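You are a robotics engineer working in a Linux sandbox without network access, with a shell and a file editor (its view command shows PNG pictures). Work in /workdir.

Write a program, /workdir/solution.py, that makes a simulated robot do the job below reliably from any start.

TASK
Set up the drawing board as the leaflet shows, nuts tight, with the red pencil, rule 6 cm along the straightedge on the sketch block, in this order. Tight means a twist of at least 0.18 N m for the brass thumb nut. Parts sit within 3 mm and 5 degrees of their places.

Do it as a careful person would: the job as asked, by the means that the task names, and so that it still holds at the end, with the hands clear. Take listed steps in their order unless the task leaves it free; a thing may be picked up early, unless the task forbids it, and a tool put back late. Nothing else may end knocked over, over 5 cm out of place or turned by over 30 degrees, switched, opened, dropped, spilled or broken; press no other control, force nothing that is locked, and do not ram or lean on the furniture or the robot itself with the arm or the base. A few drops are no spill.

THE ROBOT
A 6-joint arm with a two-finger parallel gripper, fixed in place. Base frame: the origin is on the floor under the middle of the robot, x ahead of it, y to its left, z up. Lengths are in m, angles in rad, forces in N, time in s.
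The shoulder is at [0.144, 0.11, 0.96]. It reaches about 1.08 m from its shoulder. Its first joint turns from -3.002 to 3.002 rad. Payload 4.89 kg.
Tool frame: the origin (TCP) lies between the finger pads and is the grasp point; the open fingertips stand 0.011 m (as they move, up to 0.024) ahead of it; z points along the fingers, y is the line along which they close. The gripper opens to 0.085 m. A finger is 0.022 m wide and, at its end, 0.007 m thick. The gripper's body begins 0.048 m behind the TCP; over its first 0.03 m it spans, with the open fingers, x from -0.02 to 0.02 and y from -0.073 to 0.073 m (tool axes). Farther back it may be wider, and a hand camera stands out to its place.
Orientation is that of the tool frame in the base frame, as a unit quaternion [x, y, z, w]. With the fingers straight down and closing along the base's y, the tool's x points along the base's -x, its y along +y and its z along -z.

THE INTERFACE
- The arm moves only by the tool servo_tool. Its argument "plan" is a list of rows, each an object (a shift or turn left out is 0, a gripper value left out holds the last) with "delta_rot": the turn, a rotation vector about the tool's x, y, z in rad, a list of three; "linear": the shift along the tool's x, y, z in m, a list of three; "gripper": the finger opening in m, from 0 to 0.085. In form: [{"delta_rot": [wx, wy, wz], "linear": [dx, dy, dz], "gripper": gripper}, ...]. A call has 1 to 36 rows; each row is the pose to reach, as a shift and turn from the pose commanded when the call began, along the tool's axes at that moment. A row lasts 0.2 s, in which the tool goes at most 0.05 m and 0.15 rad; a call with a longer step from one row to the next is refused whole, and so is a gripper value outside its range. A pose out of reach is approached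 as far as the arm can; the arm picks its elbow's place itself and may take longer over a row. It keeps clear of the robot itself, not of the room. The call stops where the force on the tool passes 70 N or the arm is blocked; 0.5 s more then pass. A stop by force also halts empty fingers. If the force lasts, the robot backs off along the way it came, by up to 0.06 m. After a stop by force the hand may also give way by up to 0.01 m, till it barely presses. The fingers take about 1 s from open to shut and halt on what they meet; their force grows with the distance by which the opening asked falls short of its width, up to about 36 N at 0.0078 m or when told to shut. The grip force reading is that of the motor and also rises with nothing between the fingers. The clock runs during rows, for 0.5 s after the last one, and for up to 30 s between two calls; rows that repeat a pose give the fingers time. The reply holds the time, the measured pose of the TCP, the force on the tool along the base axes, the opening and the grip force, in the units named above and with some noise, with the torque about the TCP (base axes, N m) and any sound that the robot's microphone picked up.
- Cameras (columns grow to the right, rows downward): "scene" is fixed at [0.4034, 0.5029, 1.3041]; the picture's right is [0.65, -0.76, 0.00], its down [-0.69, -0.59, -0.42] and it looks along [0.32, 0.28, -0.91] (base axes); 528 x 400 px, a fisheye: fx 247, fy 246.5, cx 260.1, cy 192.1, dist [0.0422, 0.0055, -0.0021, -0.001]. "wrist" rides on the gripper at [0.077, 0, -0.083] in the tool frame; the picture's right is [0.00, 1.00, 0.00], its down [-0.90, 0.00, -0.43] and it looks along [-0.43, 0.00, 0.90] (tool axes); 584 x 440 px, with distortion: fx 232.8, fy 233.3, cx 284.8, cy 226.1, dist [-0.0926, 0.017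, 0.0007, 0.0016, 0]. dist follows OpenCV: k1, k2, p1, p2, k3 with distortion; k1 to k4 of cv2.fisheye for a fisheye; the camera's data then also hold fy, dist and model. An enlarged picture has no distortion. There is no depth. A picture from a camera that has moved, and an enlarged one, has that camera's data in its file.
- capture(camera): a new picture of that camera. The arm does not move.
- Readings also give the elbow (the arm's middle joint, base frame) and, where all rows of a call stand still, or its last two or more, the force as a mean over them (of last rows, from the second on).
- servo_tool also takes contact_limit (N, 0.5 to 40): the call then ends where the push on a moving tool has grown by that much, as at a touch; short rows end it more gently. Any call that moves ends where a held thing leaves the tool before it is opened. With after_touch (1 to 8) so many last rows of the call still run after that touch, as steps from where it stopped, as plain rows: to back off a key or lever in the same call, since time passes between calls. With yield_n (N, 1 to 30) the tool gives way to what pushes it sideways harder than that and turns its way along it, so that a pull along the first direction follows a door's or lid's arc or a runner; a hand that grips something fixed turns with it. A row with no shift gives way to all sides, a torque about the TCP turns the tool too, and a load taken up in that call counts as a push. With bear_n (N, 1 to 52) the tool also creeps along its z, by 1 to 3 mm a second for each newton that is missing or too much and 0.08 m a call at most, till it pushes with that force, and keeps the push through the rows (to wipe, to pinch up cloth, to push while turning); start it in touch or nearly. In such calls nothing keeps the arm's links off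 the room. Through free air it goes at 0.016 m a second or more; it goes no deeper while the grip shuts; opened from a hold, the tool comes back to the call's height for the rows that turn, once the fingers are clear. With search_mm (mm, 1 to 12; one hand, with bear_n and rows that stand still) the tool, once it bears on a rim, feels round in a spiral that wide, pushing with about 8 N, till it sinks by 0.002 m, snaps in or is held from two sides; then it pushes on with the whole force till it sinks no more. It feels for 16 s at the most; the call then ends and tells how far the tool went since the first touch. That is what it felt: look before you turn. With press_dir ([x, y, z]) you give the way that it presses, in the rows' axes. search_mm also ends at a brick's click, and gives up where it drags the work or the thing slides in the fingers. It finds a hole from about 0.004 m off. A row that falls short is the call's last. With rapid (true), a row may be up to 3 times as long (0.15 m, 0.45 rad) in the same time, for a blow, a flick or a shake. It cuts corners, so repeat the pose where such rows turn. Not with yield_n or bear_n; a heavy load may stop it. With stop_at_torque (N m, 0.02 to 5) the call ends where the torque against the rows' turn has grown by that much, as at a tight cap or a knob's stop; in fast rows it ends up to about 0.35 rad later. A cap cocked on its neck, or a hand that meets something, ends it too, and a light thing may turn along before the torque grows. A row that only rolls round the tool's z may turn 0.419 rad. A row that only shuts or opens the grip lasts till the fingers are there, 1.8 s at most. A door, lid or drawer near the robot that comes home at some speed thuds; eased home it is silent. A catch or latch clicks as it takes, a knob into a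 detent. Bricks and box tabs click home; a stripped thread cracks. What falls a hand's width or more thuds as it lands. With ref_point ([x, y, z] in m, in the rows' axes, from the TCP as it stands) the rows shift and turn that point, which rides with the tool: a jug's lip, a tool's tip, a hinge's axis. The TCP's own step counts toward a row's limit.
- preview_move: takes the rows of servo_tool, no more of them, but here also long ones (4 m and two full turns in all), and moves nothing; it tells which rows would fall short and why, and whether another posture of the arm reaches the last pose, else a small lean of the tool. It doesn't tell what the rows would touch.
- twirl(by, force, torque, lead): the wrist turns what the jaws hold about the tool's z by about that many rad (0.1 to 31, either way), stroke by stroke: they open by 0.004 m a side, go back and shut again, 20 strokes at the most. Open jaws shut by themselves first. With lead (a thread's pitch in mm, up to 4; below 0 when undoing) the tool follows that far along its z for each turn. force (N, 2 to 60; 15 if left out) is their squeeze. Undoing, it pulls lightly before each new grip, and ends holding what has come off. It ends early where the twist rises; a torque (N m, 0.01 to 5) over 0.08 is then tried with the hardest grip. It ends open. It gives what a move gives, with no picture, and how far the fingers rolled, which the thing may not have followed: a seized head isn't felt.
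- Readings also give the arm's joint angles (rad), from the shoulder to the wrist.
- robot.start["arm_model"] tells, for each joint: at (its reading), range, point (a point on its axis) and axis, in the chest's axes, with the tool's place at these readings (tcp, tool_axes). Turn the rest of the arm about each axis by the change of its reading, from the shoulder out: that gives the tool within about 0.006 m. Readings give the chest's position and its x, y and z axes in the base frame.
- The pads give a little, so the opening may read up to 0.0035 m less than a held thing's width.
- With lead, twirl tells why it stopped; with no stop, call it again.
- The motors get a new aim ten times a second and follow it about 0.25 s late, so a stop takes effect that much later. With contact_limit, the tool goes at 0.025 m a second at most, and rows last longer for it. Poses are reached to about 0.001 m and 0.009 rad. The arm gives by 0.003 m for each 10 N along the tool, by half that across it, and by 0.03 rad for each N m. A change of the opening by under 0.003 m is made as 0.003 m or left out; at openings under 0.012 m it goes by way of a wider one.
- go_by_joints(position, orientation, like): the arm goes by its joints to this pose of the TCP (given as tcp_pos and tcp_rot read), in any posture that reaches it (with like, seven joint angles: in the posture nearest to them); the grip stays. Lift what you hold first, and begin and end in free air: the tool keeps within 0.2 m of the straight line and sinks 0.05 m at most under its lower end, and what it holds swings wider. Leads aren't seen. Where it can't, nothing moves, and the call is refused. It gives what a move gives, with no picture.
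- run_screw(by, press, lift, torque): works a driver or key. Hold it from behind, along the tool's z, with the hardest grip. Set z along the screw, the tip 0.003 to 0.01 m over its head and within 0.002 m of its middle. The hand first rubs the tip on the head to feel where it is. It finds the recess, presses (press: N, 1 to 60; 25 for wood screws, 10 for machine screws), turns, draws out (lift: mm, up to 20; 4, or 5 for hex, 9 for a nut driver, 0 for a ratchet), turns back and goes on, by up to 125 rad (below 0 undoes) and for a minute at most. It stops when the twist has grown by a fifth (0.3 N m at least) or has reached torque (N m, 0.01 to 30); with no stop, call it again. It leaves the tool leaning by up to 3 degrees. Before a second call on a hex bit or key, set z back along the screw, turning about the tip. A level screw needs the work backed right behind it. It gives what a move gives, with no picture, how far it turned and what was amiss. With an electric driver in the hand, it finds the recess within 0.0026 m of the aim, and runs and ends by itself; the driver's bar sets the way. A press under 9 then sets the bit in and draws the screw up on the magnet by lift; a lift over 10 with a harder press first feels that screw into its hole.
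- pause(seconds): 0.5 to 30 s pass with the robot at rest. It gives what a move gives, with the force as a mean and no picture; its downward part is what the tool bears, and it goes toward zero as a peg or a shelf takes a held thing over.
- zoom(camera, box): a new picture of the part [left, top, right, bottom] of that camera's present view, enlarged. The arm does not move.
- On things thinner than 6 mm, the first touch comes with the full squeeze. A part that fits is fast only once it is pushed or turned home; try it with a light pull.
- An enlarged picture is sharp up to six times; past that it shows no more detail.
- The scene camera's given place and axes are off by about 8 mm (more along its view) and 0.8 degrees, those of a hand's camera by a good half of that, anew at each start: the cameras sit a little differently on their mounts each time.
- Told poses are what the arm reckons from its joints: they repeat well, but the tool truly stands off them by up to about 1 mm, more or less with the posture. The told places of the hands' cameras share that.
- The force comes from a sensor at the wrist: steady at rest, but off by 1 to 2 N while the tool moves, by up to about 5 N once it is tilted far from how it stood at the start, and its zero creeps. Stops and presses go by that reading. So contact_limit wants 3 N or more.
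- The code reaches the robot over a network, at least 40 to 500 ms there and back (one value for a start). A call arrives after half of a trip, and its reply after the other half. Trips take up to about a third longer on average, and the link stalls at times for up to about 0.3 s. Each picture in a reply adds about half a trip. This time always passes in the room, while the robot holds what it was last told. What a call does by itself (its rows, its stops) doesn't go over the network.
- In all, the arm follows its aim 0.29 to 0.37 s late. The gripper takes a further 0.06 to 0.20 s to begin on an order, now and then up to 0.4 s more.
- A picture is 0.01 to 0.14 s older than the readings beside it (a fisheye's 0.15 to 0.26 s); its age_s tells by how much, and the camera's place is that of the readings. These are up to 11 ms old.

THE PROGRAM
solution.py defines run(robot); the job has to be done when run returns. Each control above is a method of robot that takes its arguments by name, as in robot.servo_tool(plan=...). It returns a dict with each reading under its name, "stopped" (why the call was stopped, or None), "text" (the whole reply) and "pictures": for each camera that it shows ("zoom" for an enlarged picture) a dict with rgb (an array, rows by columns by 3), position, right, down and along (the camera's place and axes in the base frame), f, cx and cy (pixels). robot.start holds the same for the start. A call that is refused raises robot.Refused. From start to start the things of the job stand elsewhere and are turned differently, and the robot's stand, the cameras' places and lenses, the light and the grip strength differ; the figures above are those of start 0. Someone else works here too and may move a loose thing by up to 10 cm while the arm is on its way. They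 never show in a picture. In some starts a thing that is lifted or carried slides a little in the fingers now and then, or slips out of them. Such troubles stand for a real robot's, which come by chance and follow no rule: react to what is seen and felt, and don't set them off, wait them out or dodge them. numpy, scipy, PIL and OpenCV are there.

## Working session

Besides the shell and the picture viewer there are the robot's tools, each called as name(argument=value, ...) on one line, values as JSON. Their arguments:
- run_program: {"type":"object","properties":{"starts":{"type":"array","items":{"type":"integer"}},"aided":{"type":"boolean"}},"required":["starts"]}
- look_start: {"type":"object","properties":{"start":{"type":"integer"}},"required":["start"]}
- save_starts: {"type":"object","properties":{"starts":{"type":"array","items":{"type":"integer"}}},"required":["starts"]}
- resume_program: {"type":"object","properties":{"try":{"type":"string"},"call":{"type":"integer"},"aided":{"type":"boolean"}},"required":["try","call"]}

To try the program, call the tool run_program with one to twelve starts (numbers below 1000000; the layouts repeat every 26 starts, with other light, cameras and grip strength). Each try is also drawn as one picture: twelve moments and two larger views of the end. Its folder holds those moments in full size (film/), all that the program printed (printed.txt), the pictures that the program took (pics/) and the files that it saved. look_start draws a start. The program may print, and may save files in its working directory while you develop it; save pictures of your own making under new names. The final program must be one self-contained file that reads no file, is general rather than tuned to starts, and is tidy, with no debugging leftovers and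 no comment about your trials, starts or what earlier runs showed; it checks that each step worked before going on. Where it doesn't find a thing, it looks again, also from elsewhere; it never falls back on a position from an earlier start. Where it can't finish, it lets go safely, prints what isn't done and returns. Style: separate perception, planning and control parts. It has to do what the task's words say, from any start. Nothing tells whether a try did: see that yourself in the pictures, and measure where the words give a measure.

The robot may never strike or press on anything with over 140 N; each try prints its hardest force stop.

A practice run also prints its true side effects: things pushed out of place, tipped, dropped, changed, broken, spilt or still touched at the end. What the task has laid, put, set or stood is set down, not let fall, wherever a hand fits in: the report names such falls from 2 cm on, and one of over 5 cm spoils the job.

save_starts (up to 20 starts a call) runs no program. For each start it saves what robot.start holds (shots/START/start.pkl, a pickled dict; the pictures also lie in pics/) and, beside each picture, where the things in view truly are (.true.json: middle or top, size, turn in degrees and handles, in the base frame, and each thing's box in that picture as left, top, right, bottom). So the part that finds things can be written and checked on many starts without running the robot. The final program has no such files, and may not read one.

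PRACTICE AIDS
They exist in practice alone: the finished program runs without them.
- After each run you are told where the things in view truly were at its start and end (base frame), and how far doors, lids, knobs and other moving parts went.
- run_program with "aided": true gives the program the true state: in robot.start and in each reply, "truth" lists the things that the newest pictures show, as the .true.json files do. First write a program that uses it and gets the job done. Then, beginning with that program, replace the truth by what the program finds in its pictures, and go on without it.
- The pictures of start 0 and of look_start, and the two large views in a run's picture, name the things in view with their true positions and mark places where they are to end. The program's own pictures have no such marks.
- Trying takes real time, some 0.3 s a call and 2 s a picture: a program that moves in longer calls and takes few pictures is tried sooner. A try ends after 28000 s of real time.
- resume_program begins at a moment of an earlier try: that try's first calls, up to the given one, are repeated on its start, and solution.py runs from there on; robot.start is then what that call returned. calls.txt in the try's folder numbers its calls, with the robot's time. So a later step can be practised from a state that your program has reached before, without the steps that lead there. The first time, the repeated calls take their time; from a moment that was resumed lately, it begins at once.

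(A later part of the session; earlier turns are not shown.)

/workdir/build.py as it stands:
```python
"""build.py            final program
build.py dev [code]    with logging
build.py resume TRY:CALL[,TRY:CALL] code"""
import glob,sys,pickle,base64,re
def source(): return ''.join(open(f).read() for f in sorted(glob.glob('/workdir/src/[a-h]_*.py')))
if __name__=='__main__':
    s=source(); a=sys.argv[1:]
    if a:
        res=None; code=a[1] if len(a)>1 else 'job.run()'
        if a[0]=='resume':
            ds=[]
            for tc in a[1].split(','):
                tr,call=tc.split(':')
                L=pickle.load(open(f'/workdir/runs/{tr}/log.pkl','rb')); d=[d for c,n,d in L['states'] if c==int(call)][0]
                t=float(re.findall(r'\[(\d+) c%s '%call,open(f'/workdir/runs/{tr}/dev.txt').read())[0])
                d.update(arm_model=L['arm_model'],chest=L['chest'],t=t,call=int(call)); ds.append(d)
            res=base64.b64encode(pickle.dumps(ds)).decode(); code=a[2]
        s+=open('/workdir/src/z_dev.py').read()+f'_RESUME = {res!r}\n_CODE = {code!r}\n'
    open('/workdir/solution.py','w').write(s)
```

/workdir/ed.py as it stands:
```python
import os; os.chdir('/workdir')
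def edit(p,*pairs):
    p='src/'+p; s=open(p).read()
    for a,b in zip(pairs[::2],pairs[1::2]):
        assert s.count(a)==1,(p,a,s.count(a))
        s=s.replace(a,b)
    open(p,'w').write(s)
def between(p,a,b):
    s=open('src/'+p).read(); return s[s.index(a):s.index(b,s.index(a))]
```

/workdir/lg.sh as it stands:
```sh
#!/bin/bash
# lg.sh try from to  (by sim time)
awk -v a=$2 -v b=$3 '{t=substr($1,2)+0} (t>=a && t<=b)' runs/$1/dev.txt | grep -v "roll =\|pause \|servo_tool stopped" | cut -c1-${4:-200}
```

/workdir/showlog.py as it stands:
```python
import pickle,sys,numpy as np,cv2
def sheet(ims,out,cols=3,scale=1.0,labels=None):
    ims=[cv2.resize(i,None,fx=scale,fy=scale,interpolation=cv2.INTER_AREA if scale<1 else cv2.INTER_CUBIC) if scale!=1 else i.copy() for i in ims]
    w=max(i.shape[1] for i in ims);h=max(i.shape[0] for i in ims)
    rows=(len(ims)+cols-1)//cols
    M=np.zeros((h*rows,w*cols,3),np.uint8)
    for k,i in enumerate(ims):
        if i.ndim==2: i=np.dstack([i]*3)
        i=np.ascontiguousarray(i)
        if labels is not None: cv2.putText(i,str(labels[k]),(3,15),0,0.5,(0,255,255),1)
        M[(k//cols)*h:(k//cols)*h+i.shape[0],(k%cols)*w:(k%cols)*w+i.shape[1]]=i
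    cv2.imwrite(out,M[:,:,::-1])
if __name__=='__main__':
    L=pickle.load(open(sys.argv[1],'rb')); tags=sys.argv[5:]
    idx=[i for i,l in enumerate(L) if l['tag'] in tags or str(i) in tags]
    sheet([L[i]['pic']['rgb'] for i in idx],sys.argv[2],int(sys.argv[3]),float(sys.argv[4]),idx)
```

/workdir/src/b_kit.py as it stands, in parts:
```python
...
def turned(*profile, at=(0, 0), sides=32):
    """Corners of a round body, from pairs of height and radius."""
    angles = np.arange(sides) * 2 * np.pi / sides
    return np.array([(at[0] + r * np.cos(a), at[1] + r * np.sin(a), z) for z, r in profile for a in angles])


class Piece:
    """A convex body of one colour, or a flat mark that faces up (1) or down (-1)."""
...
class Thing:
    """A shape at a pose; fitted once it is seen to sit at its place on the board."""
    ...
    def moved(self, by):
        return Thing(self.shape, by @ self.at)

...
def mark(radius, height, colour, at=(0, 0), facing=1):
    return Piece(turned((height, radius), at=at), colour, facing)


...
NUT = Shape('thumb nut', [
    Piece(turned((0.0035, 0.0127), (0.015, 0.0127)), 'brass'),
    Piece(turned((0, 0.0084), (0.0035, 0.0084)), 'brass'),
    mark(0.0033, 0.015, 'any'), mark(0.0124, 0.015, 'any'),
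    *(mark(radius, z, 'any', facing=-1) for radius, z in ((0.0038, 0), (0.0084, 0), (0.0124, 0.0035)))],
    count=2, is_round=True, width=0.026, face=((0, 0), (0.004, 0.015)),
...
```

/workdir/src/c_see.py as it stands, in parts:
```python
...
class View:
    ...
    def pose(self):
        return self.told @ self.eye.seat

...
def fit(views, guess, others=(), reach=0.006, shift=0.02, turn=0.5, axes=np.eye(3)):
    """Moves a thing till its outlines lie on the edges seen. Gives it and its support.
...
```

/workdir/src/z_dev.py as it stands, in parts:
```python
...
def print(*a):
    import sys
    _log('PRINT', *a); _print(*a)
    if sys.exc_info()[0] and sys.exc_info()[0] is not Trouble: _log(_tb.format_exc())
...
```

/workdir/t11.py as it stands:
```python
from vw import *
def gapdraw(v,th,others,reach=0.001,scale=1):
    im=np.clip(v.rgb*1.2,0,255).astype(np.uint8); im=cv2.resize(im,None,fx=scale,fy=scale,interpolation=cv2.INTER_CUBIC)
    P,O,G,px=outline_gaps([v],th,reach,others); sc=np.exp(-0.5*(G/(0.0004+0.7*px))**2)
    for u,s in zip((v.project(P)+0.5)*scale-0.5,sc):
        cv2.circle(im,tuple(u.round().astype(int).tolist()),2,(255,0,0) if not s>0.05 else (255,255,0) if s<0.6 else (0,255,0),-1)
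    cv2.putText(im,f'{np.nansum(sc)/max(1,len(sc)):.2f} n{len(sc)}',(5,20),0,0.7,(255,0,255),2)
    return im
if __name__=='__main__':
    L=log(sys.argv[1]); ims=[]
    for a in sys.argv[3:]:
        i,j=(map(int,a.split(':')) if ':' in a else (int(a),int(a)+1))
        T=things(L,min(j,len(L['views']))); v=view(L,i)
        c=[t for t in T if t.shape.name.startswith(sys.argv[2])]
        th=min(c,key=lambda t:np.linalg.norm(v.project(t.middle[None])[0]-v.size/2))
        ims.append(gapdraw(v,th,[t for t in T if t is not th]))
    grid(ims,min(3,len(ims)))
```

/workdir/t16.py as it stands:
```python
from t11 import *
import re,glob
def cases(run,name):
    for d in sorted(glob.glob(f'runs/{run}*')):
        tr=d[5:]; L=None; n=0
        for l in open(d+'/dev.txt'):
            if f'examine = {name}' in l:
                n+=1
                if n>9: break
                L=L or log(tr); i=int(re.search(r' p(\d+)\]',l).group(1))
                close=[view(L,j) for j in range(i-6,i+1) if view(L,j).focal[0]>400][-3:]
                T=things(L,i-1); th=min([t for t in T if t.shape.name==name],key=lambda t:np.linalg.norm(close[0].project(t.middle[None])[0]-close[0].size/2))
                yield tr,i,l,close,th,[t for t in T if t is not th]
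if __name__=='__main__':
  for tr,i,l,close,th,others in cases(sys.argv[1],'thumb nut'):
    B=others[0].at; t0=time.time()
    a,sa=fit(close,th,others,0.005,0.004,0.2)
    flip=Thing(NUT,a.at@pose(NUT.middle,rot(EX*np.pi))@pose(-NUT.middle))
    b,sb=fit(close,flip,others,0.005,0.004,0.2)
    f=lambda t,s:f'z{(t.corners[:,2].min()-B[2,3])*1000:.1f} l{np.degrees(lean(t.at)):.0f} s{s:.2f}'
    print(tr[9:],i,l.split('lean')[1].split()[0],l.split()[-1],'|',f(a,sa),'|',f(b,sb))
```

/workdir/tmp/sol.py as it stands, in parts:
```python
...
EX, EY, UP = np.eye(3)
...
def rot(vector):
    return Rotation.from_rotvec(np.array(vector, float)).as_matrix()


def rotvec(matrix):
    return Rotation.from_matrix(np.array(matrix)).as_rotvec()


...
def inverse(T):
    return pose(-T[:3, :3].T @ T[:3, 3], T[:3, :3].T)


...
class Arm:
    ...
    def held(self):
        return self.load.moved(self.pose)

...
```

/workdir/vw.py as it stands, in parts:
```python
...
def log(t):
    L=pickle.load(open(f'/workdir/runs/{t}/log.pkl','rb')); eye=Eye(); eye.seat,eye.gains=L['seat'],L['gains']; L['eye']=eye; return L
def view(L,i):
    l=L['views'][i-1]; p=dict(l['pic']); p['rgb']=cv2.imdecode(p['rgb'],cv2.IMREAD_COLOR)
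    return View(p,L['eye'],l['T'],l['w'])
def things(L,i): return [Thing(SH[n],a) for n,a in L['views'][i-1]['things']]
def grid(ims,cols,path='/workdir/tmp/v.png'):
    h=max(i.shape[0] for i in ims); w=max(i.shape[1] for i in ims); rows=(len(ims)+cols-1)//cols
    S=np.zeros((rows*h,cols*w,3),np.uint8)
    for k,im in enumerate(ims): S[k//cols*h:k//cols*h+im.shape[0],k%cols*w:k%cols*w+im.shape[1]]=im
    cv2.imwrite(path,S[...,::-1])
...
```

```bash
cd /workdir && cat off.py && cat > t17.py <<'EOF'
from t16 import *
ims=[]
for tr,i,l,close,th,others in cases('015_start12','thumb nut'):
    if i!=89: continue
    a,sa=fit(close,th,others,0.005,0.004,0.2)
    flip=Thing(NUT,a.at@pose(NUT.middle,rot(EX*np.pi))@pose(-NUT.middle))
    b,sb=fit(close,flip,others,0.005,0.004,0.2)
    ims=[gapdraw(v,a,others) for v in close]+[gapdraw(v,b,others) for v in close]
grid(ims,3)
EOF
python3 t17.py
```

```text
import pickle,time,sys
from build import source
open('/workdir/tmp/sol.py','w').write(source())
sys.path.insert(0,'/workdir/tmp')
from sol import *
import sol
from showlog import sheet
np.set_printoptions(precision=4,suppress=True,linewidth=160)
def load(s): return pickle.load(open(f'/workdir/runs/011_start{s}/log.pkl','rb'))
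def V(l,eye):
    T=l['T'] if 'T' in l else pose(l['p'],l['R'])
    return View(l['pic'],eye,T,l['w'])
def tr(l,name): return [t for t in l['truth'] if t['name']==name]
def setup(L):
    eye=Eye(); vs=[V(l,eye) for l in L if l['tag']=='cal']; B,sc=calibrate(eye,vs); B=level_pose(B[:3,3],wrap(2*heading(B))/2); balance(eye,vs,B)
    return eye,B
def draw(v,items,hand=False,crop=None,scale=1):
    im=cv2.resize(v.rgb,None,fx=scale,fy=scale,interpolation=cv2.INTER_CUBIC) if scale!=1 else v.rgb.copy()
    im=np.clip(im*1.3,0,255).astype(np.uint8)
    for th in items:
        shape,at=th.shape,th.at
        for col in dict.fromkeys(p.colour for p in shape.pieces):
            P,N=silhouette(v,[p for p in shape.pieces if p.colour==col],at,3)
            for u in (v.project(P)+0.5)*scale-0.5:
                if abs(u).max()<5000: cv2.circle(im,tuple((u*8).round().astype(int).tolist()),4,(0,255,0) if col else (0,200,255),-1,cv2.LINE_8,3)
    if hand:
        m=cv2.resize(v.fingers.astype(np.uint8),im.shape[1::-1],interpolation=cv2.INTER_NEAREST); cv2.drawContours(im,cv2.findContours(m,cv2.RETR_LIST,cv2.CHAIN_APPROX_NONE)[0],-1,(255,0,255),1)
    return im
```

View /workdir/tmp/v.png

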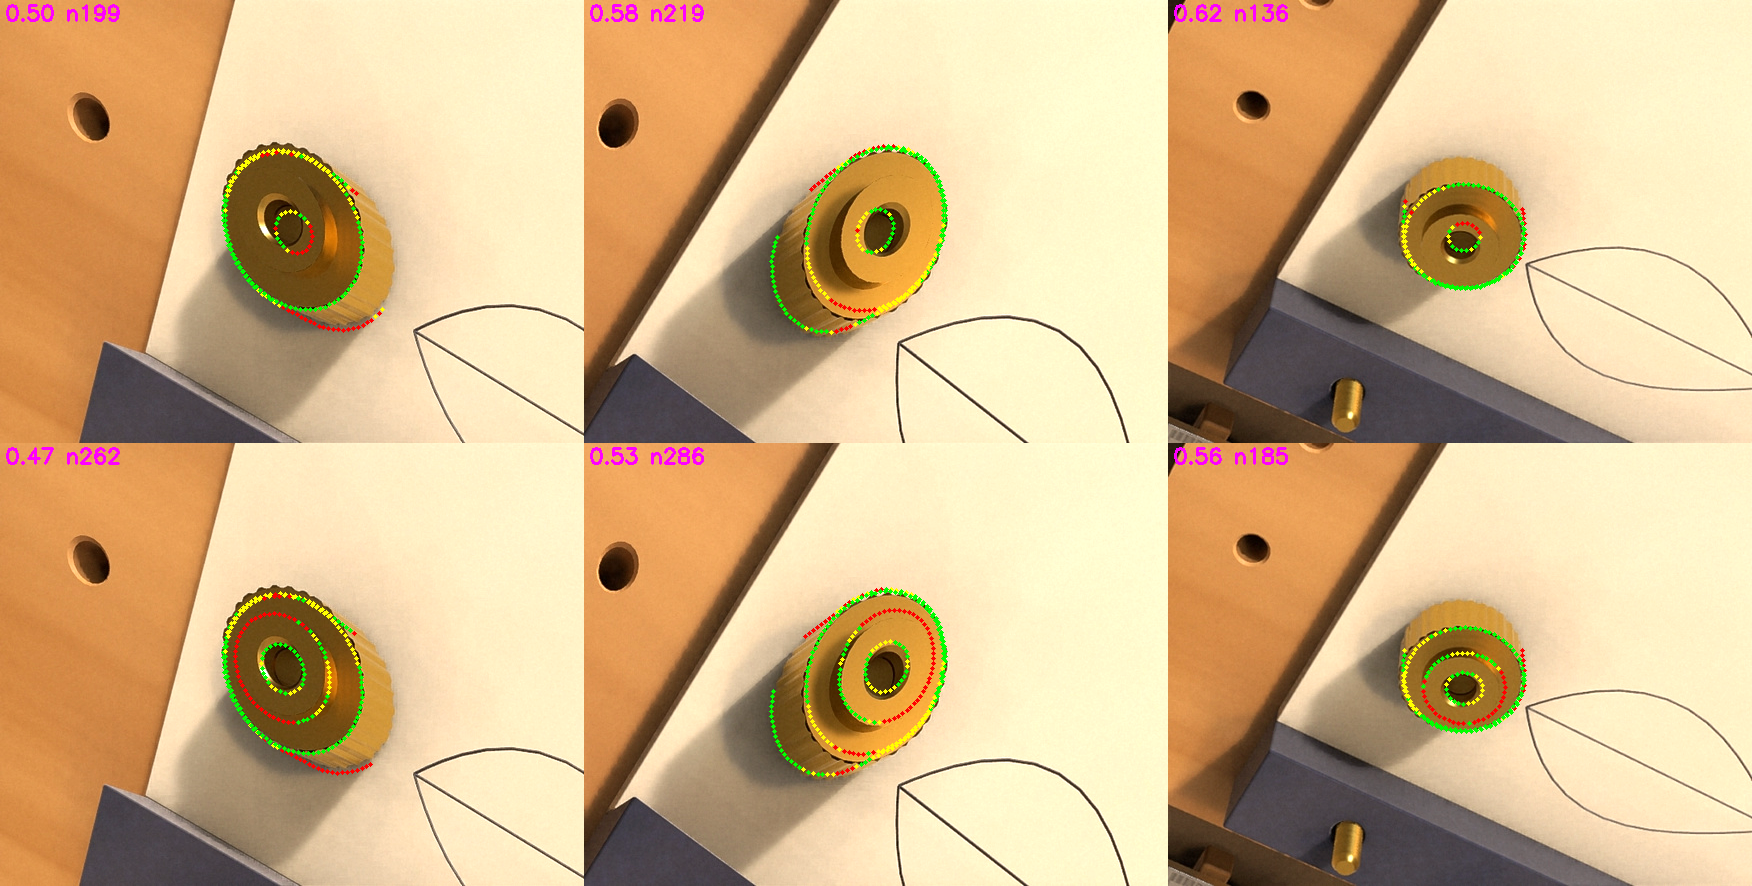

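```bash
cd /workdir && cat > t17.py <<'EOF'
from t16 import *
ims=[];n=0
for tr,i,l,close,th,others in cases('015_start3','thumb nut'):
    n+=1
    if n not in (1,2): continue
    a,sa=fit(close,th,others,0.005,0.004,0.2)
    ims+=[cv2.resize(gapdraw(v,a,others)[70:370,140:440],(450,450)) for v in close[:2]]+[cv2.resize(v.rgb[70:370,140:440],(450,450)) for v in close[:2]]
grid(ims,4)
EOF
python3 t17.py
```

```text
(no output)
```

View /workdir/tmp/v.png

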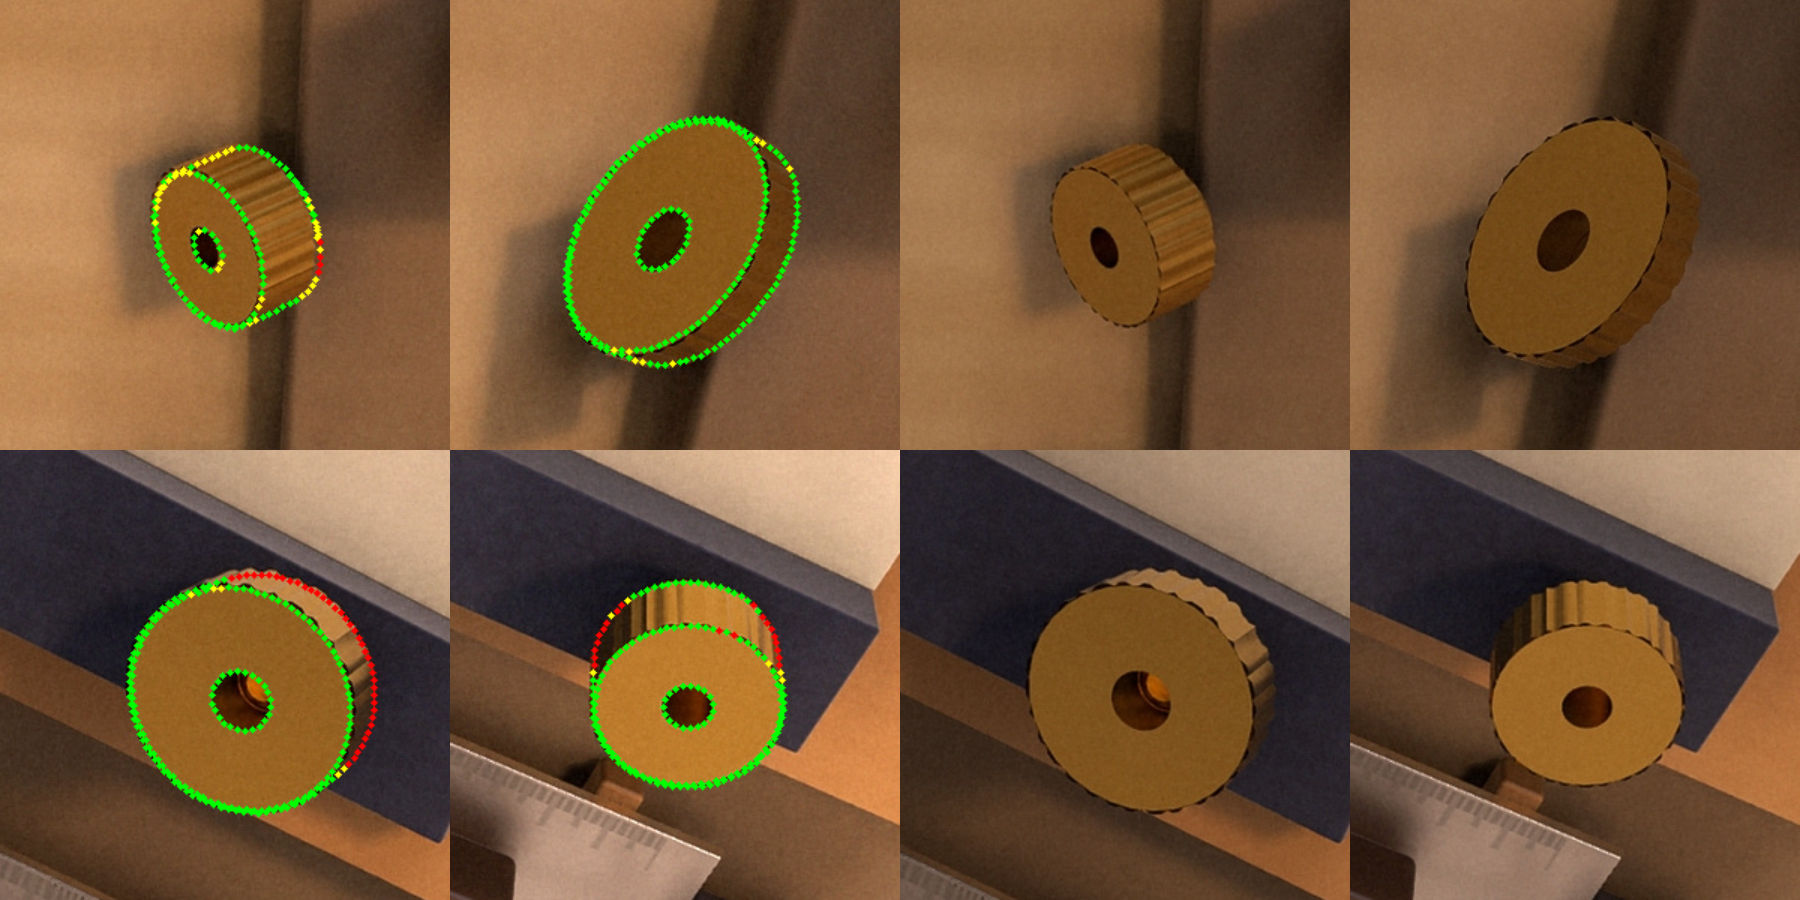

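```bash
cd /workdir && python3 - <<'EOF'
from ed import *
edit('b_kit.py',"""    Piece(turned((0, 0.0084), (0.0035, 0.0084)), 'brass'),
    mark(0.0033, 0.015, 'any'), mark(0.0124, 0.015, 'any'),
    *(mark(radius, z, 'any', facing=-1) for radius, z in ((0.0038, 0), (0.0084, 0), (0.0124, 0.0035)))],""",
"""    Piece(turned((0, 0.008), (0.0035, 0.008)), 'brass'),
    mark(0.0033, 0.015, 'any'), mark(0.0126, 0.015, 'any'),
    mark(0.0042, 0, 'any', facing=-1), mark(0.0126, 0.0035, 'any', facing=-1)],""")
EOF
python3 t16.py 015_start1 | head -60
```

```text
1 45 0.0 s0.78 | z-20.4 l0 s0.81 | z-17.0 l179 s0.73
1 54 0.0 s0.75 | z21.2 l3 s0.79 | z24.2 l176 s0.71
1 60 0.0 s0.65 | z14.9 l5 s0.72 | z17.7 l173 s0.66
1 70 0.0 s0.80 | z-20.4 l0 s0.82 | z-17.0 l180 s0.74
1 79 0.0 s0.76 | z21.4 l1 s0.83 | z24.7 l178 s0.74
1 85 0.0 s0.68 | z15.5 l1 s0.78 | z18.9 l179 s0.70
10 45 0.0 s0.79 | z-20.8 l1 s0.82 | z-17.6 l179 s0.74
10 54 0.0 s0.68 | z21.9 l1 s0.75 | z25.3 l179 s0.67
10 60 0.0 s0.62 | z15.9 l1 s0.71 | z19.2 l179 s0.65
10 70 0.0 s0.70 | z-29.5 l1 s0.72 | z-26.1 l179 s0.65
10 83 0.0 s0.72 | z21.5 l2 s0.79 | z24.7 l178 s0.71
10 89 0.0 s0.64 | z15.8 l1 s0.75 | z19.1 l179 s0.68
11 45 0.0 s0.93 | z-20.2 l0 s0.95 | z-16.7 l180 s0.85
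11 54 0.0 s0.81 | z21.5 l1 s0.86 | z24.9 l179 s0.76
11 60 0.0 s0.74 | z15.9 l1 s0.84 | z19.4 l179 s0.76
11 70 0.0 s0.89 | z-20.3 l1 s0.91 | z-16.9 l179 s0.82
11 79 0.0 s0.82 | z22.0 l1 s0.85 | z25.4 l179 s0.75
11 85 0.0 s0.78 | z15.7 l0 s0.85 | z19.2 l180 s0.76
12 45 0.0 s0.65 | z-20.3 l2 s0.66 | z-16.9 l179 s0.60
12 54 0.0 s0.61 | z22.0 l1 s0.66 | z25.3 l179 s0.59
12 60 0.0 s0.57 | z16.0 l0 s0.64 | z19.5 l179 s0.58
12 70 38.4 s0.53 | z-29.7 l37 s0.59 | z-29.5 l143 s0.53
12 89 0.0 s0.50 | z0.7 l2 s0.58 | z4.2 l179 s0.62
12 98 178.7 s0.64 | z11.4 l2 s0.63 | z14.9 l179 s0.65
12 108 178.4 s0.64 | z15.1 l178 s0.64 | z11.7 l1 s0.61
12 114 178.7 s0.66 | z14.9 l179 s0.66 | z11.6 l1 s0.63
12 120 178.8 s0.69 | z15.1 l179 s0.68 | z11.9 l0 s0.67
```

```bash
cd /workdir && grep -n "regard" runs/015_start*/dev.txt | awk '{print $5}' | sort | uniq -c | head -70 | tr '\n' ' '; ./lg.sh 015_start12 330 480
```

```text
      1 s0.5       5 s0.52       2 s0.53      12 s0.54       5 s0.55       5 s0.56       2 s0.57       3 s0.59       2 s0.6       5 s0.61       1 s0.62       2 s0.64       4 s0.65       2 s0.68       5 s0.69       3 s0.7       1 s0.71       5 s0.72       5 s0.73       2 s0.74       2 s0.75       7 s0.76       3 s0.77       6 s0.78       4 s0.8       4 s0.81       6 s0.82       9 s0.83       6 s0.84       2 s0.85       3 s0.86       3 s0.87       4 s0.88       3 s0.89       1 s0.9       3 s0.91       1 s0.92       1 s0.94       2 s0.95 [375 c154 p54]    twirl the twist at the wrist rose to the torque asked for [0.6994, 0.4457, 0.8061] F [0.25, -0.48, 0.1] M [0.08, 0.01, -0.01] w 0.0385 {'fingers rolled': 6.126}
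[392 c166 p60] track_board = True [0.5943 0.3907 0.7605] yaw -0.01 s0.7
[392 c166 p60] examine = thumb nut [105.6  54.9  16.1] lean 0.0 yaw 59.1 s0.57
[392 c166 p60] screw_on = True
[392 c166 p60] screw_on > 
[392 c166 p60] fit_part > 
[410 c174 p64] survey = red pencil [ 136.7 -223.   -16.5] lean 2.1 yaw 3.9; peg [   4.8 -187.2  -21.2] lean 1.3 yaw -0.1; peg [ -54.9 -299.9  -21.1] lean 2.4 yaw 1.0; thumb nut [-110.1 -201.4  -24.7] 
[424 c183 p70] examine = thumb nut [-109.7 -202.5  -24.6] lean 38.4 yaw -5.2 s0.53
[424 c183 p70] take > slope 28>10 open 0.040 yaw 0>15 grasp [-3.2475  0.     27.4177]
[439 c188 p71] touch = False [0.4714 0.1882 0.7596]
[442 c190 p71] take = thumb nut [-108.7 -202.6  -24.5] lean 38.4 yaw -179.6 s0.68 w 0.0259 load [-1.4305  0.     27.5451]
[449 c192 p72] regard s0.59 shift [-17.5158  -0.0219   2.456 ] turn [ -0.  -70.2   0. ]
[449 c193 p73] track_board = True [0.5947 0.3908 0.7605] yaw -0.19 s0.84
[453 c194 p73] PRINT Mishap: a move fell short (out of reach).
[453 c194 p73] recover > 
[456 c195 p73] touch = False thumb nut [110.  -54.6  54.4] lean 38.6 yaw -165.3
[456 c195 p73] PRINT While clearing up: there is no room for the thumb nut.
[458 c196 p73] touch = False thumb nut [107.3 -55.5  75.4] lean 38.7 yaw -165.3
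[458 c196 p73] PRINT While clearing up: there is no room for the thumb nut.
[464 c197 p73] touch = True thumb nut [107.4 -55.3  15.3] lean 39.0 yaw -165.2
[467 c199 p73] touch = False [0.7168 0.3386 0.8234]
[473 c202 p73] touch = False [0.7152 0.3287 0.8661]
[475 c203 p73] screw_on > 
[475 c203 p73] fit_part > 
```

```bash
cd /workdir && cat > t18.py <<'EOF'
from t11 import *
L=log('015_start12'); v=view(L,72); T=things(L,72); held=T[-1]; axes=v.tool[:3,:3]
ims=[v.rgb, gapdraw(v,held,[])]
def d(t): 
    a=inverse(v.tool)@t.at; b=inverse(v.tool)@held.at
    return (a[:3,3]-b[:3,3])*1000, np.degrees(rotvec(a[:3,:3]@b[:3,:3].T)).round(1)
seen,share=fit([v],held,(),0.007,(0.0008,0.0004,0.003),(0.002,0.02,0.002),axes); print(share,d(seen)); ims.append(gapdraw(v,seen,[]))
for slide in (0,0.008,0.018):
    seen,share=fit([v],held.moved(pose(-UP*slide)),(),0.012,(0.004,0.0004,0.006),(0.002,0.3,0.002),axes); print(slide,share,d(seen)); ims.append(gapdraw(v,seen,[]))
grid(ims,3)
EOF
python3 t18.py
```

```text
0.6242738653947487 (array([ 0.3335,  0.1408, -0.1044]), array([ 0. , -0.9,  0. ]))
0 0.7221965729788329 (array([ 0.9058,  0.1753, -1.4088]), array([ 0. , -2.9,  0. ]))
0.008 0.265464300463445 (array([1.0865, 0.1069, 8.5713]), array([ 0. , 14.1, -0. ]))
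0.018 0.2654039174841701 (array([-1.3255,  0.044 , 18.329 ]), array([-0. , 11.4,  0. ]))
```

View /workdir/tmp/v.png

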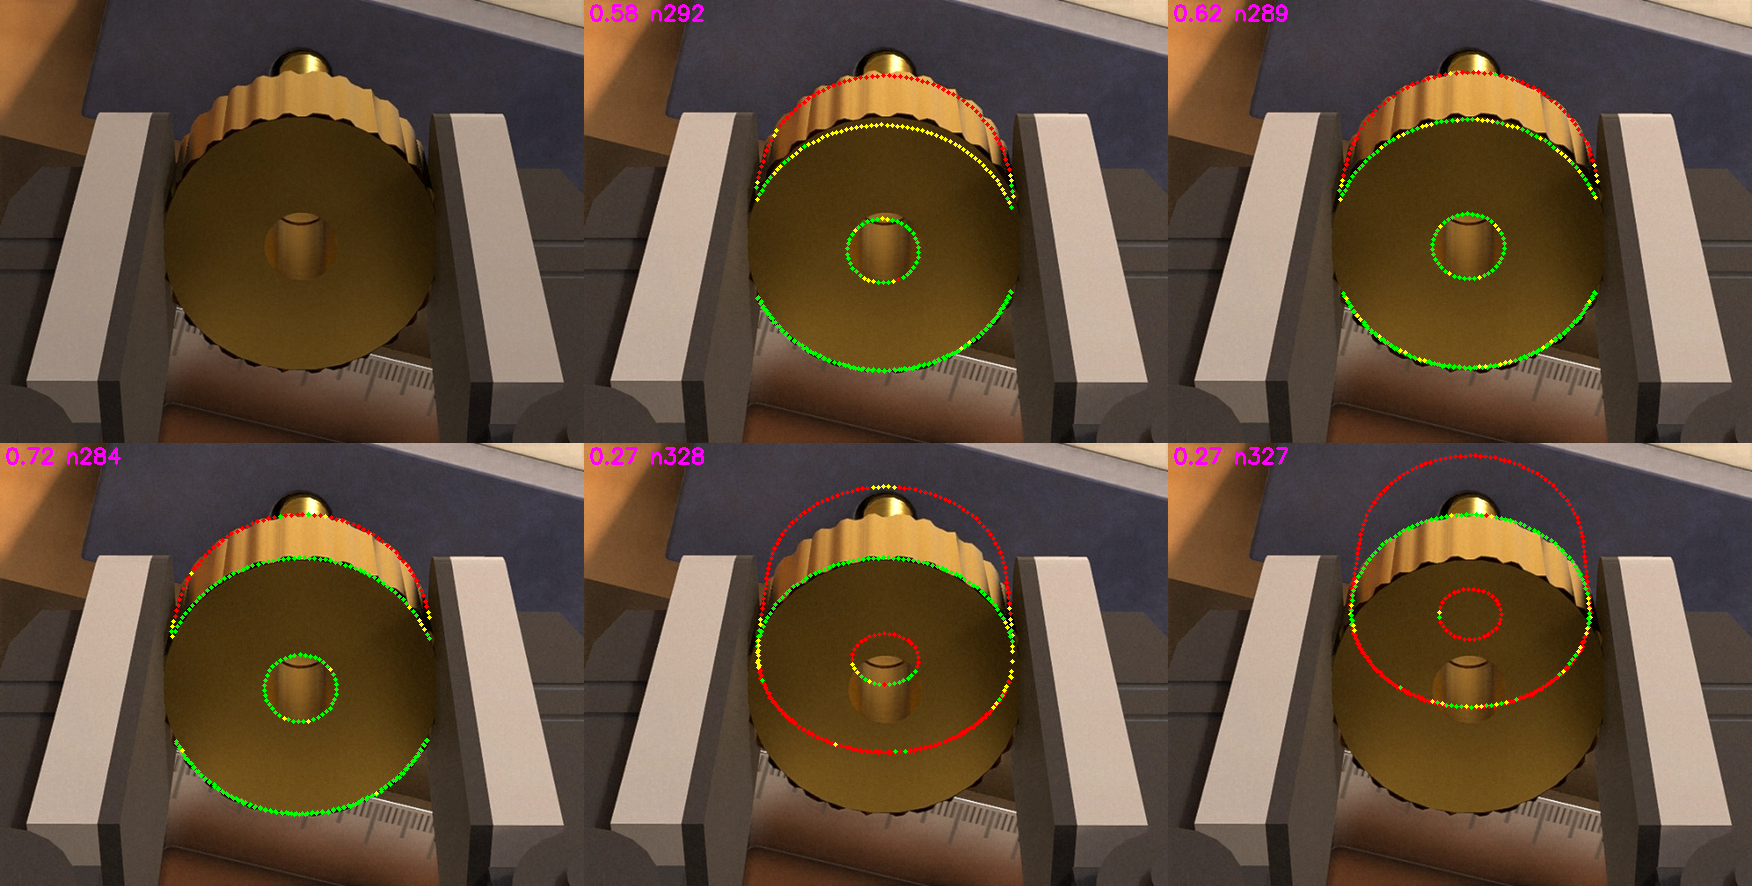

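```bash
cd /workdir && cat stats.py; python3 stats.py 015; cat t10.py; ./lg.sh 015_start3 560 800 170
```

```text
import glob,re,sys
for d in sorted(glob.glob(f'runs/{sys.argv[1]}_*')):
    out=[];cur=None
    for l in open(d+'/dev.txt'):
        m=re.search(r'\] take = (\w+ ?\w*) \[',l)
        if m: cur=[m.group(1)[-4:].strip(),0]; out.append(cur)
        m=re.search(r'touch = (True|False) ([a-z][\w ]*) \[',l)
        if m and cur: cur[1]+=1
    print(d[-8:],' '.join(f'{a}:{b}' for a,b in out))
5_start1 lock:1 nut:1 nut:1 edge:1 peg:17 edge:1 peg:16 peg:0
_start10 lock:1 nut:1 nut:5 edge:1 peg:2 peg:2 ncil:2
_start11 lock:1 nut:1 nut:1 edge:1 peg:2 peg:2 ncil:2
_start12 lock:1 nut:1 nut:3 nut:7
5_start2 lock:1 nut:1 nut:1 edge:1 peg:2 peg:10 ncil:2
5_start3 lock:1 nut:1 nut:1 edge:1 peg:2 peg:2 ncil:2
5_start4 lock:1 nut:1 nut:1 edge:1 peg:2 peg:2 ncil:2
5_start5 lock:1 nut:1 nut:1 edge:1 peg:6 peg:2 ncil:2
5_start6 lock:1 nut:1 nut:1 edge:1 peg:2 peg:2 ncil:2
5_start7 lock:1 nut:1 nut:1 edge:1 peg:6 peg:2 ncil:2
5_start8 lock:1 nut:2 nut:1 edge:1 peg:2 peg:2 ncil:2
5_start9 lock:1 nut:1 nut:1 edge:1 peg:2 peg:2 ncil:2
from off import *
L=pickle.load(open('runs/012_start9/log.pkl','rb'))
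c,n,d=L['states'][0]
SH={s.name:s for s in (BOARD, KIT, BLOCK, STRAIGHTEDGE, PENCIL, NUT, PEG)}
st=pickle.load(open('shots/9/start.pkl','rb'))
reach=Reach(st); sc=Scene(d['things'][0][1]); sc.things=[Thing(SH[n],a) for n,a,_ in d['things']]
pl=Planner(reach,sc)
T=pose(st['tcp_pos'],Rotation.from_quat(st['tcp_rot']).as_matrix()); mount=inverse(T)@View(st['pictures']['wrist'],Eye(),T,0.085).told
print(reach.length,reach.hand,reach.base)
for t in sc.things[2:]:
    t0=time.time(); S=pl.stands(mount,t.middle,t)
    print(t.shape.name,t.middle,[((s@mount)[:3,3]-t.middle,round(np.degrees(slope(s)))) for s in S],time.time()-t0)
b=sc.one(BLOCK); p=pl.transfer(b,[sc.board@pose((STUD_X,0,0))]); print(p and np.degrees(slope(b.at@p.grasp)))
[561 c227 p81] touch = False [0.8001 0.2852 0.8061]
[671 c249 p81]    twirl the twist at the wrist rose to the torque asked for [0.8005, 0.2845, 0.8052] F [-0.05, 0.23, -1.2] M [0.0, -0.05, 0.0] w 0.0392 {'fingers rolled':
[692 c261 p87] track_board = True [0.6955 0.3403 0.7595] yaw -0.33 s0.78
[692 c261 p87] examine = thumb nut [105.2 -55.1  15.9] lean 0.0 yaw -43.3 s0.64
[692 c261 p87] screw_on = True
[692 c261 p87] fit_part > 
[709 c269 p91] survey = straightedge [177.7  -0.7 -12.6] lean 0.8 yaw -179.8
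[723 c281 p100] examine = straightedge [177.1  -0.6 -12.5] lean 0.0 yaw -179.9 s0.74
[723 c281 p100] take > slope 0>0 open 0.028 yaw 90>90 grasp [ 0.      0.     30.1802]
[740 c287 p101] touch = False [0.8728 0.3394 0.7773]
[744 c289 p101] take = straightedge [177.2  -0.3 -12.5] lean 0.0 yaw -179.9 s0.7 w 0.014 load [ 0.4621 -0.     30.5266]
[749 c291 p102] regard s0.72 shift [-0.1659 -0.0706 -0.2988] turn [0.  0.1 0. ]
[749 c292 p103] track_board = True [0.6954 0.34   0.7595] yaw -0.38 s0.87
[756 c295 p103] touch = True straightedge [0.6 0.4 5.1] lean 0.1 yaw -179.9
[760 c297 p103] touch = False [0.6956 0.3407 0.8251]
[762 c298 p103] fit_part = False
[762 c298 p103] fit_part > 
[780 c311 p112] track_board = True [0.6956 0.3402 0.7595] yaw -0.40 s0.65
[780 c311 p112] examine = straightedge [0.9 0.  4.6] lean 2.8 yaw -180.0 s0.67
[780 c311 p112] fit_part = True
[780 c311 p112] push_in_peg > 
[780 c311 p112] fit_part > 
[795 c323 p121] track_board = True [0.6954 0.3399 0.7595] yaw -0.43 s0.64
[795 c323 p121] examine = straightedge [1.  0.3 4.8] lean 2.3 yaw -179.9 s0.68
[795 c323 p121] fit_part = True
[795 c323 p121] fit_part > 
```

```bash
cd /workdir && for s in 2 5 7 10; do echo == $s; grep -A26 "take = peg\|take = thumb" runs/015_start$s/dev.txt | grep "take =\|regard\|touch = .* peg\|touch = .* thumb\|track_b" | cut -c1-150 | sed 's/lean.*yaw/y/' | tail -32 | grep -v "^--"; done | awk 'NR<=120'
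```

```text
== 2
[544 c188 p71] take = thumb nut [ 181.  -252.   -20.5] y 0.0 s0.93 w 0.0257 load [ 1.5647 -0.     27.3227]
[557 c191 p72] regard s0.91 shift [ 0.0673 -0.5758  0.4918] turn [-0.   0.1  0. ]
[557 c192 p73] track_board = True [0.5444 0.34   0.7598] yaw -0.10 s0.88
[563 c195 p73] touch = True thumb nut [105.7 -55.1  20.9] y -105.1
[578 c208 p79] track_board = True [0.5443 0.3406 0.7598] yaw -0.04 s0.77
[849 c336 p130] take = peg [  82.3 -194.3  -20.5] y 0.3 s0.9 w 0.0149 load [ 0.1611  0.     52.6823]
[856 c338 p131] regard s0.76 shift [-0.1517 -0.3019 -0.1609] turn [-0.  -0.2  0. ]
[856 c339 p132] track_board = True [0.5435 0.341  0.7598] yaw -0.21 s0.83
[862 c342 p132] touch = False peg [ -0.6 102.1   8.7] y 14.9
[869 c345 p132] touch = True peg [  0.  102.  -10.3] y 14.9
[886 c361 p141] track_board = True [0.5446 0.3407 0.7598] yaw -0.26 s0.63
[897 c370 p147] track_board = True [0.5436 0.3411 0.7598] yaw -0.21 s0.75
[908 c382 p156] track_board = True [0.5443 0.3407 0.7598] yaw -0.24 s0.65
[945 c406 p167] take = peg [ -79.8 -214.5  -20.2] y 0.2 s0.88 w 0.0149 load [ 0.808  -0.     52.9461]
[949 c408 p168] regard s0.74 shift [ 0.2539 -0.4369 -0.1465] turn [ 0.   0.1 -0. ]
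[949 c409 p169] track_board = True [0.5443 0.3404 0.7598] yaw -0.26 s0.72
[954 c412 p169] touch = True peg [   0.3 -102.8   13.5] y 15.0
[954 c413 p170] regard s0.69 shift [ 0.151  -0.0676 -0.187 ] turn [-0.   0.1 -0. ]
[958 c416 p170] touch = True peg [   0.9 -102.    14.4] y 15.0
[958 c417 p171] regard s0.73 shift [ 0.1674 -0.1896 -0.5965] turn [-0.   0.1  0. ]
[962 c420 p171] touch = True peg [  -0.4 -101.5   15.6] y 15.0
[962 c421 p172] regard s0.69 shift [ 0.1136  0.0972 -0.0488] turn [-0.   0.1 -0. ]
[968 c426 p172] touch = True peg [  -1.3 -102.4   14.7] y 15.0
[968 c427 p173] regard s0.71 shift [ 0.1864  0.0674 -0.0409] turn [-0.   0.2 -0. ]
[974 c430 p173] touch = False peg [  -0.9 -103.7    8.5] y 15.0
[978 c432 p173] touch = True peg [   0.2 -103.7   -0.4] y 15.0
[978 c433 p174] regard s0.54 shift [-0.054   0.0993  0.2631] turn [-0.  0.  0.]
[984 c438 p174] touch = True peg [   1.3 -102.3    0.5] y 15.0
[984 c439 p175] regard s0.52 shift [-0.0734  0.0198  0.2316] turn [-0. -0.  0.]
[988 c442 p175] touch = True peg [  -0.3 -101.8    0.4] y 15.0
[988 c443 p176] regard s0.52 shift [-0.0012  0.0099  0.1293] turn [-0.  0.  0.]
[993 c447 p176] touch = True peg [  -0.6 -102.9   -0.8] y 15.0
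== 5
[222 c124 p54] track_board = True [0.6954 0.2402 0.7597] yaw -0.15 s0.79
[360 c163 p60] track_board = True [0.6954 0.2404 0.7597] yaw -0.15 s0.75
[398 c187 p71] take = thumb nut [ -28.9 -272.4  -20.3] y 0.1 s0.92 w 0.0255 load [ 0.4542  0.     27.6803]
[404 c189 p72] regard s0.91 shift [-0.0229 -0.2956 -0.0492] turn [ 0. -0. -0.]
[404 c190 p73] track_board = True [0.6949 0.24   0.7597] yaw -0.14 s0.89
[410 c193 p73] touch = True thumb nut [105.1 -55.2  21.7] y 14.7
[426 c206 p79] track_board = True [0.6956 0.2402 0.7597] yaw -0.20 s0.78
[873 c334 p130] take = peg [  16.1 -153.1  -20.3] y 0.3 s0.85 w 0.0147 load [ 0.1878 -0.     53.7062]
[879 c336 p131] regard s0.78 shift [-0.0122 -0.2244 -0.7238] turn [-0.  -0.1 -0. ]
[879 c337 p132] track_board = True [0.6947 0.2409 0.7596] yaw -0.32 s0.81
[885 c340 p132] touch = False peg [  0.2 102.    8.1] y 60.0
[890 c343 p132] touch = True peg [ -0.4 102.4  -0.5] y 60.0
[890 c344 p133] regard s0.6 shift [-0.0083  0.0934 -0.1146] turn [-0.  0.  0.]
[895 c347 p133] touch = True peg [  1.1 103.8   0.5] y 60.0
[895 c348 p134] regard s0.64 shift [ 0.0087 -0.0502 -0.1117] turn [0. 0. 0.]
[900 c351 p134] touch = True peg [  0.2 104.1   0.8] y 60.0
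[900 c352 p135] regard s0.62 shift [ 0.1163 -0.0017  0.3383] turn [-0.   0.1  0. ]
[904 c355 p135] touch = True peg [ -1.3 103.5   0.2] y 60.0
[904 c356 p136] regard s0.61 shift [ 0.0706 -0.1025 -0.1658] turn [-0.   0.1  0. ]
[911 c359 p136] touch = True peg [  0.1 102.   -9.6] y 60.0
[928 c375 p145] track_board = True [0.6954 0.2405 0.7596] yaw -0.27 s0.66
[939 c384 p151] track_board = True [0.6954 0.2407 0.7596] yaw -0.23 s0.66
[988 c420 p171] take = peg [ 181.1 -166.9  -20. ] y 0.3 s0.87 w 0.0147 load [ 0.2439  0.     53.5823]
[993 c422 p172] regard s0.83 shift [ 0.097  -0.107   0.3839] turn [-0. -0.  0.]
[993 c423 p173] track_board = True [0.6948 0.2401 0.7596] yaw -0.35 s0.76
[1000 c426 p173] touch = False peg [  -0.3 -102.8    7.9] y -0.1
[1006 c428 p173] touch = True peg [   0.3 -102.9  -10.4] y -0.1
[1024 c444 p182] track_board = True [0.6954 0.2406 0.7596] yaw -0.35 s0.64
[1036 c453 p188] track_board = True [0.6958 0.2404 0.7596] yaw -0.31 s0.63
[1047 c465 p197] track_board = True [0.6956 0.2407 0.7596] yaw -0.35 s0.62
[1087 c489 p208] take = red pencil [ 135.8 -220.1  -15.9] y 0.3 s0.39 w 0.0117 load [  0.3684   0.     107.7318]
[1092 c491 p209] regard s0.54 shift [ 0.2795 -0.2016  0.2254] turn [ 0.   0.1 -0. ]
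== 7
[214 c113 p48] touch = True thumb nut [105.1  54.9  21.3] y 14.8
[231 c126 p54] track_board = True [0.5949 0.2898 0.7596] yaw 0.08 s0.72
[426 c193 p71] take = thumb nut [ 150.2 -306.8  -26.7] y -91.4 s0.92 w 0.0255 load [-0.5978  0.     31.656 ]
[441 c196 p72] regard s0.88 shift [-0.1609  0.071   0.007 ] turn [0.  0.2 0. ]
[441 c197 p73] track_board = True [0.5936 0.2896 0.7596] yaw -0.44 s0.81
[447 c200 p73] touch = True thumb nut [104.6 -55.1  21.9] y -60.2
[463 c213 p79] track_board = True [0.5935 0.2896 0.7596] yaw -0.51 s0.71
[738 c341 p130] take = peg [ -99.9 -240.3  -19.8] y 0.5 s0.86 w 0.0147 load [-0.2383  0.     53.0437]
[745 c343 p131] regard s0.85 shift [-0.0796  0.3113 -0.0689] turn [-0.  -0.1 -0. ]
[745 c344 p132] track_board = True [0.5934 0.29   0.7596] yaw -0.48 s0.79
[752 c347 p132] touch = False peg [ -1.1 102.9   8.4] y 45.1
[756 c349 p132] touch = True peg [  0.4 103.1  -0.9] y 45.1
[756 c350 p133] regard s0.59 shift [ 0.0597 -0.1931  0.4415] turn [-0.   0.1  0. ]
[761 c353 p133] touch = True peg [  0.7 103.5  -0.5] y 45.1
[761 c354 p134] regard s0.59 shift [-0.0259 -0.1396 -0.1929] turn [-0.  0.  0.]
[765 c357 p134] touch = True peg [ -0.1 103.9   0.4] y 44.7
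[765 c358 p135] regard s0.61 shift [ 0.0451  0.1846 -0.1413] turn [-0.   0.1  0. ]
[773 c363 p135] touch = True peg [ -0.7 102.8  -0.8] y 45.1
[773 c364 p136] regard s0.61 shift [ 0.0055  0.0997 -0.2788] turn [-0.   0.1  0. ]
[779 c367 p136] touch = True peg [ -0.5 102.1  -9.3] y 45.1
[797 c383 p145] track_board = True [0.5936 0.2894 0.7596] yaw -0.51 s0.58
[809 c392 p151] track_board = True [0.5935 0.2897 0.7596] yaw -0.52 s0.64
[880 c430 p171] take = peg [ 149.5 -252.   -19.7] y 0.5 s0.96 w 0.0143 load [-16.7775  -0.      55.5253]
[899 c434 p172] regard s0.88 shift [0.2527 0.0505 0.7695] turn [0.  0.1 0. ]
[899 c435 p173] track_board = True [0.5933 0.2896 0.7596] yaw -0.51 s0.7
[905 c438 p173] touch = False peg [  -0.9 -102.8    8.3] y 90.0
[912 c440 p173] touch = True peg [   0.  -102.9  -10.4] y 90.0
[930 c456 p182] track_board = True [0.5938 0.2895 0.7596] yaw -0.52 s0.6
[943 c465 p188] track_board = True [0.5935 0.2896 0.7596] yaw -0.48 s0.63
[954 c477 p197] track_board = True [0.5936 0.2897 0.7596] yaw -0.51 s0.6
[995 c501 p208] take = red pencil [ 138.4 -218.8  -15.7] y 0.5 s0.56 w 0.0109 load [  0.7475  -0.     107.3247]
[1000 c503 p209] regard s0.65 shift [0.4113 0.0268 0.4654] turn [ 0.   0.2 -0. ]
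== 10
[205 c123 p54] track_board = True [0.6964 0.2397 0.7603] yaw 0.16 s0.79
[377 c190 p71] take = thumb nut [ 119.7 -314.4  -29. ] y -0.1 s0.9 w 0.0253 load [-0.0651  0.     30.7236]
[395 c194 p72] regard s0.84 shift [-0.1437 -0.3551 -0.1814] turn [ 0.   0.1 -0. ]
[395 c195 p73] track_board = True [0.6964 0.2395 0.7603] yaw 0.19 s0.9
[401 c198 p73] touch = True thumb nut [105.6 -54.8  25.8] y -89.8
[401 c199 p74] regard s0.83 shift [-0.206   0.1435  0.026 ] turn [0. 0. 0.]
[408 c204 p74] touch = True thumb nut [105.9 -54.6  25.7] y -89.8
[408 c205 p75] regard s0.83 shift [-0.1197 -0.1136  0.3395] turn [0. 0. 0.]
[412 c208 p75] touch = True thumb nut [104.8 -54.6  25. ] y -89.8
[412 c209 p76] regard s0.84 shift [-0.1476  0.0159  0.0568] turn [0. 0. 0.]
[420 c214 p76] touch = True thumb nut [104.3 -54.6  25.1] y -90.0
[420 c215 p77] regard s0.82 shift [-0.0716 -0.0809  0.2633] turn [ 0.  -0.2  0. ]
[425 c218 p77] touch = True thumb nut [104.5 -56.   21.2] y -89.8
[440 c231 p83] track_board = True [0.696  0.239  0.7603] yaw -0.03 s0.78
[700 c357 p134] take = peg [  84.  -252.2  -20.7] y 0.1 s0.86 w 0.0147 load [ 0.3206  0.     53.4123]
[707 c359 p135] regard s0.78 shift [ 0.0645 -0.111  -0.3245] turn [-0.   0.1  0. ]
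[707 c360 p136] track_board = True [0.6965 0.2401 0.7602] yaw -0.04 s0.87
[714 c363 p136] touch = False peg [  2.  103.4   8.3] y 30.1
[721 c366 p136] touch = True peg [  0.2 103.  -10.4] y 30.2
[738 c382 p145] track_board = True [0.6963 0.2396 0.7602] yaw -0.08 s0.63
```

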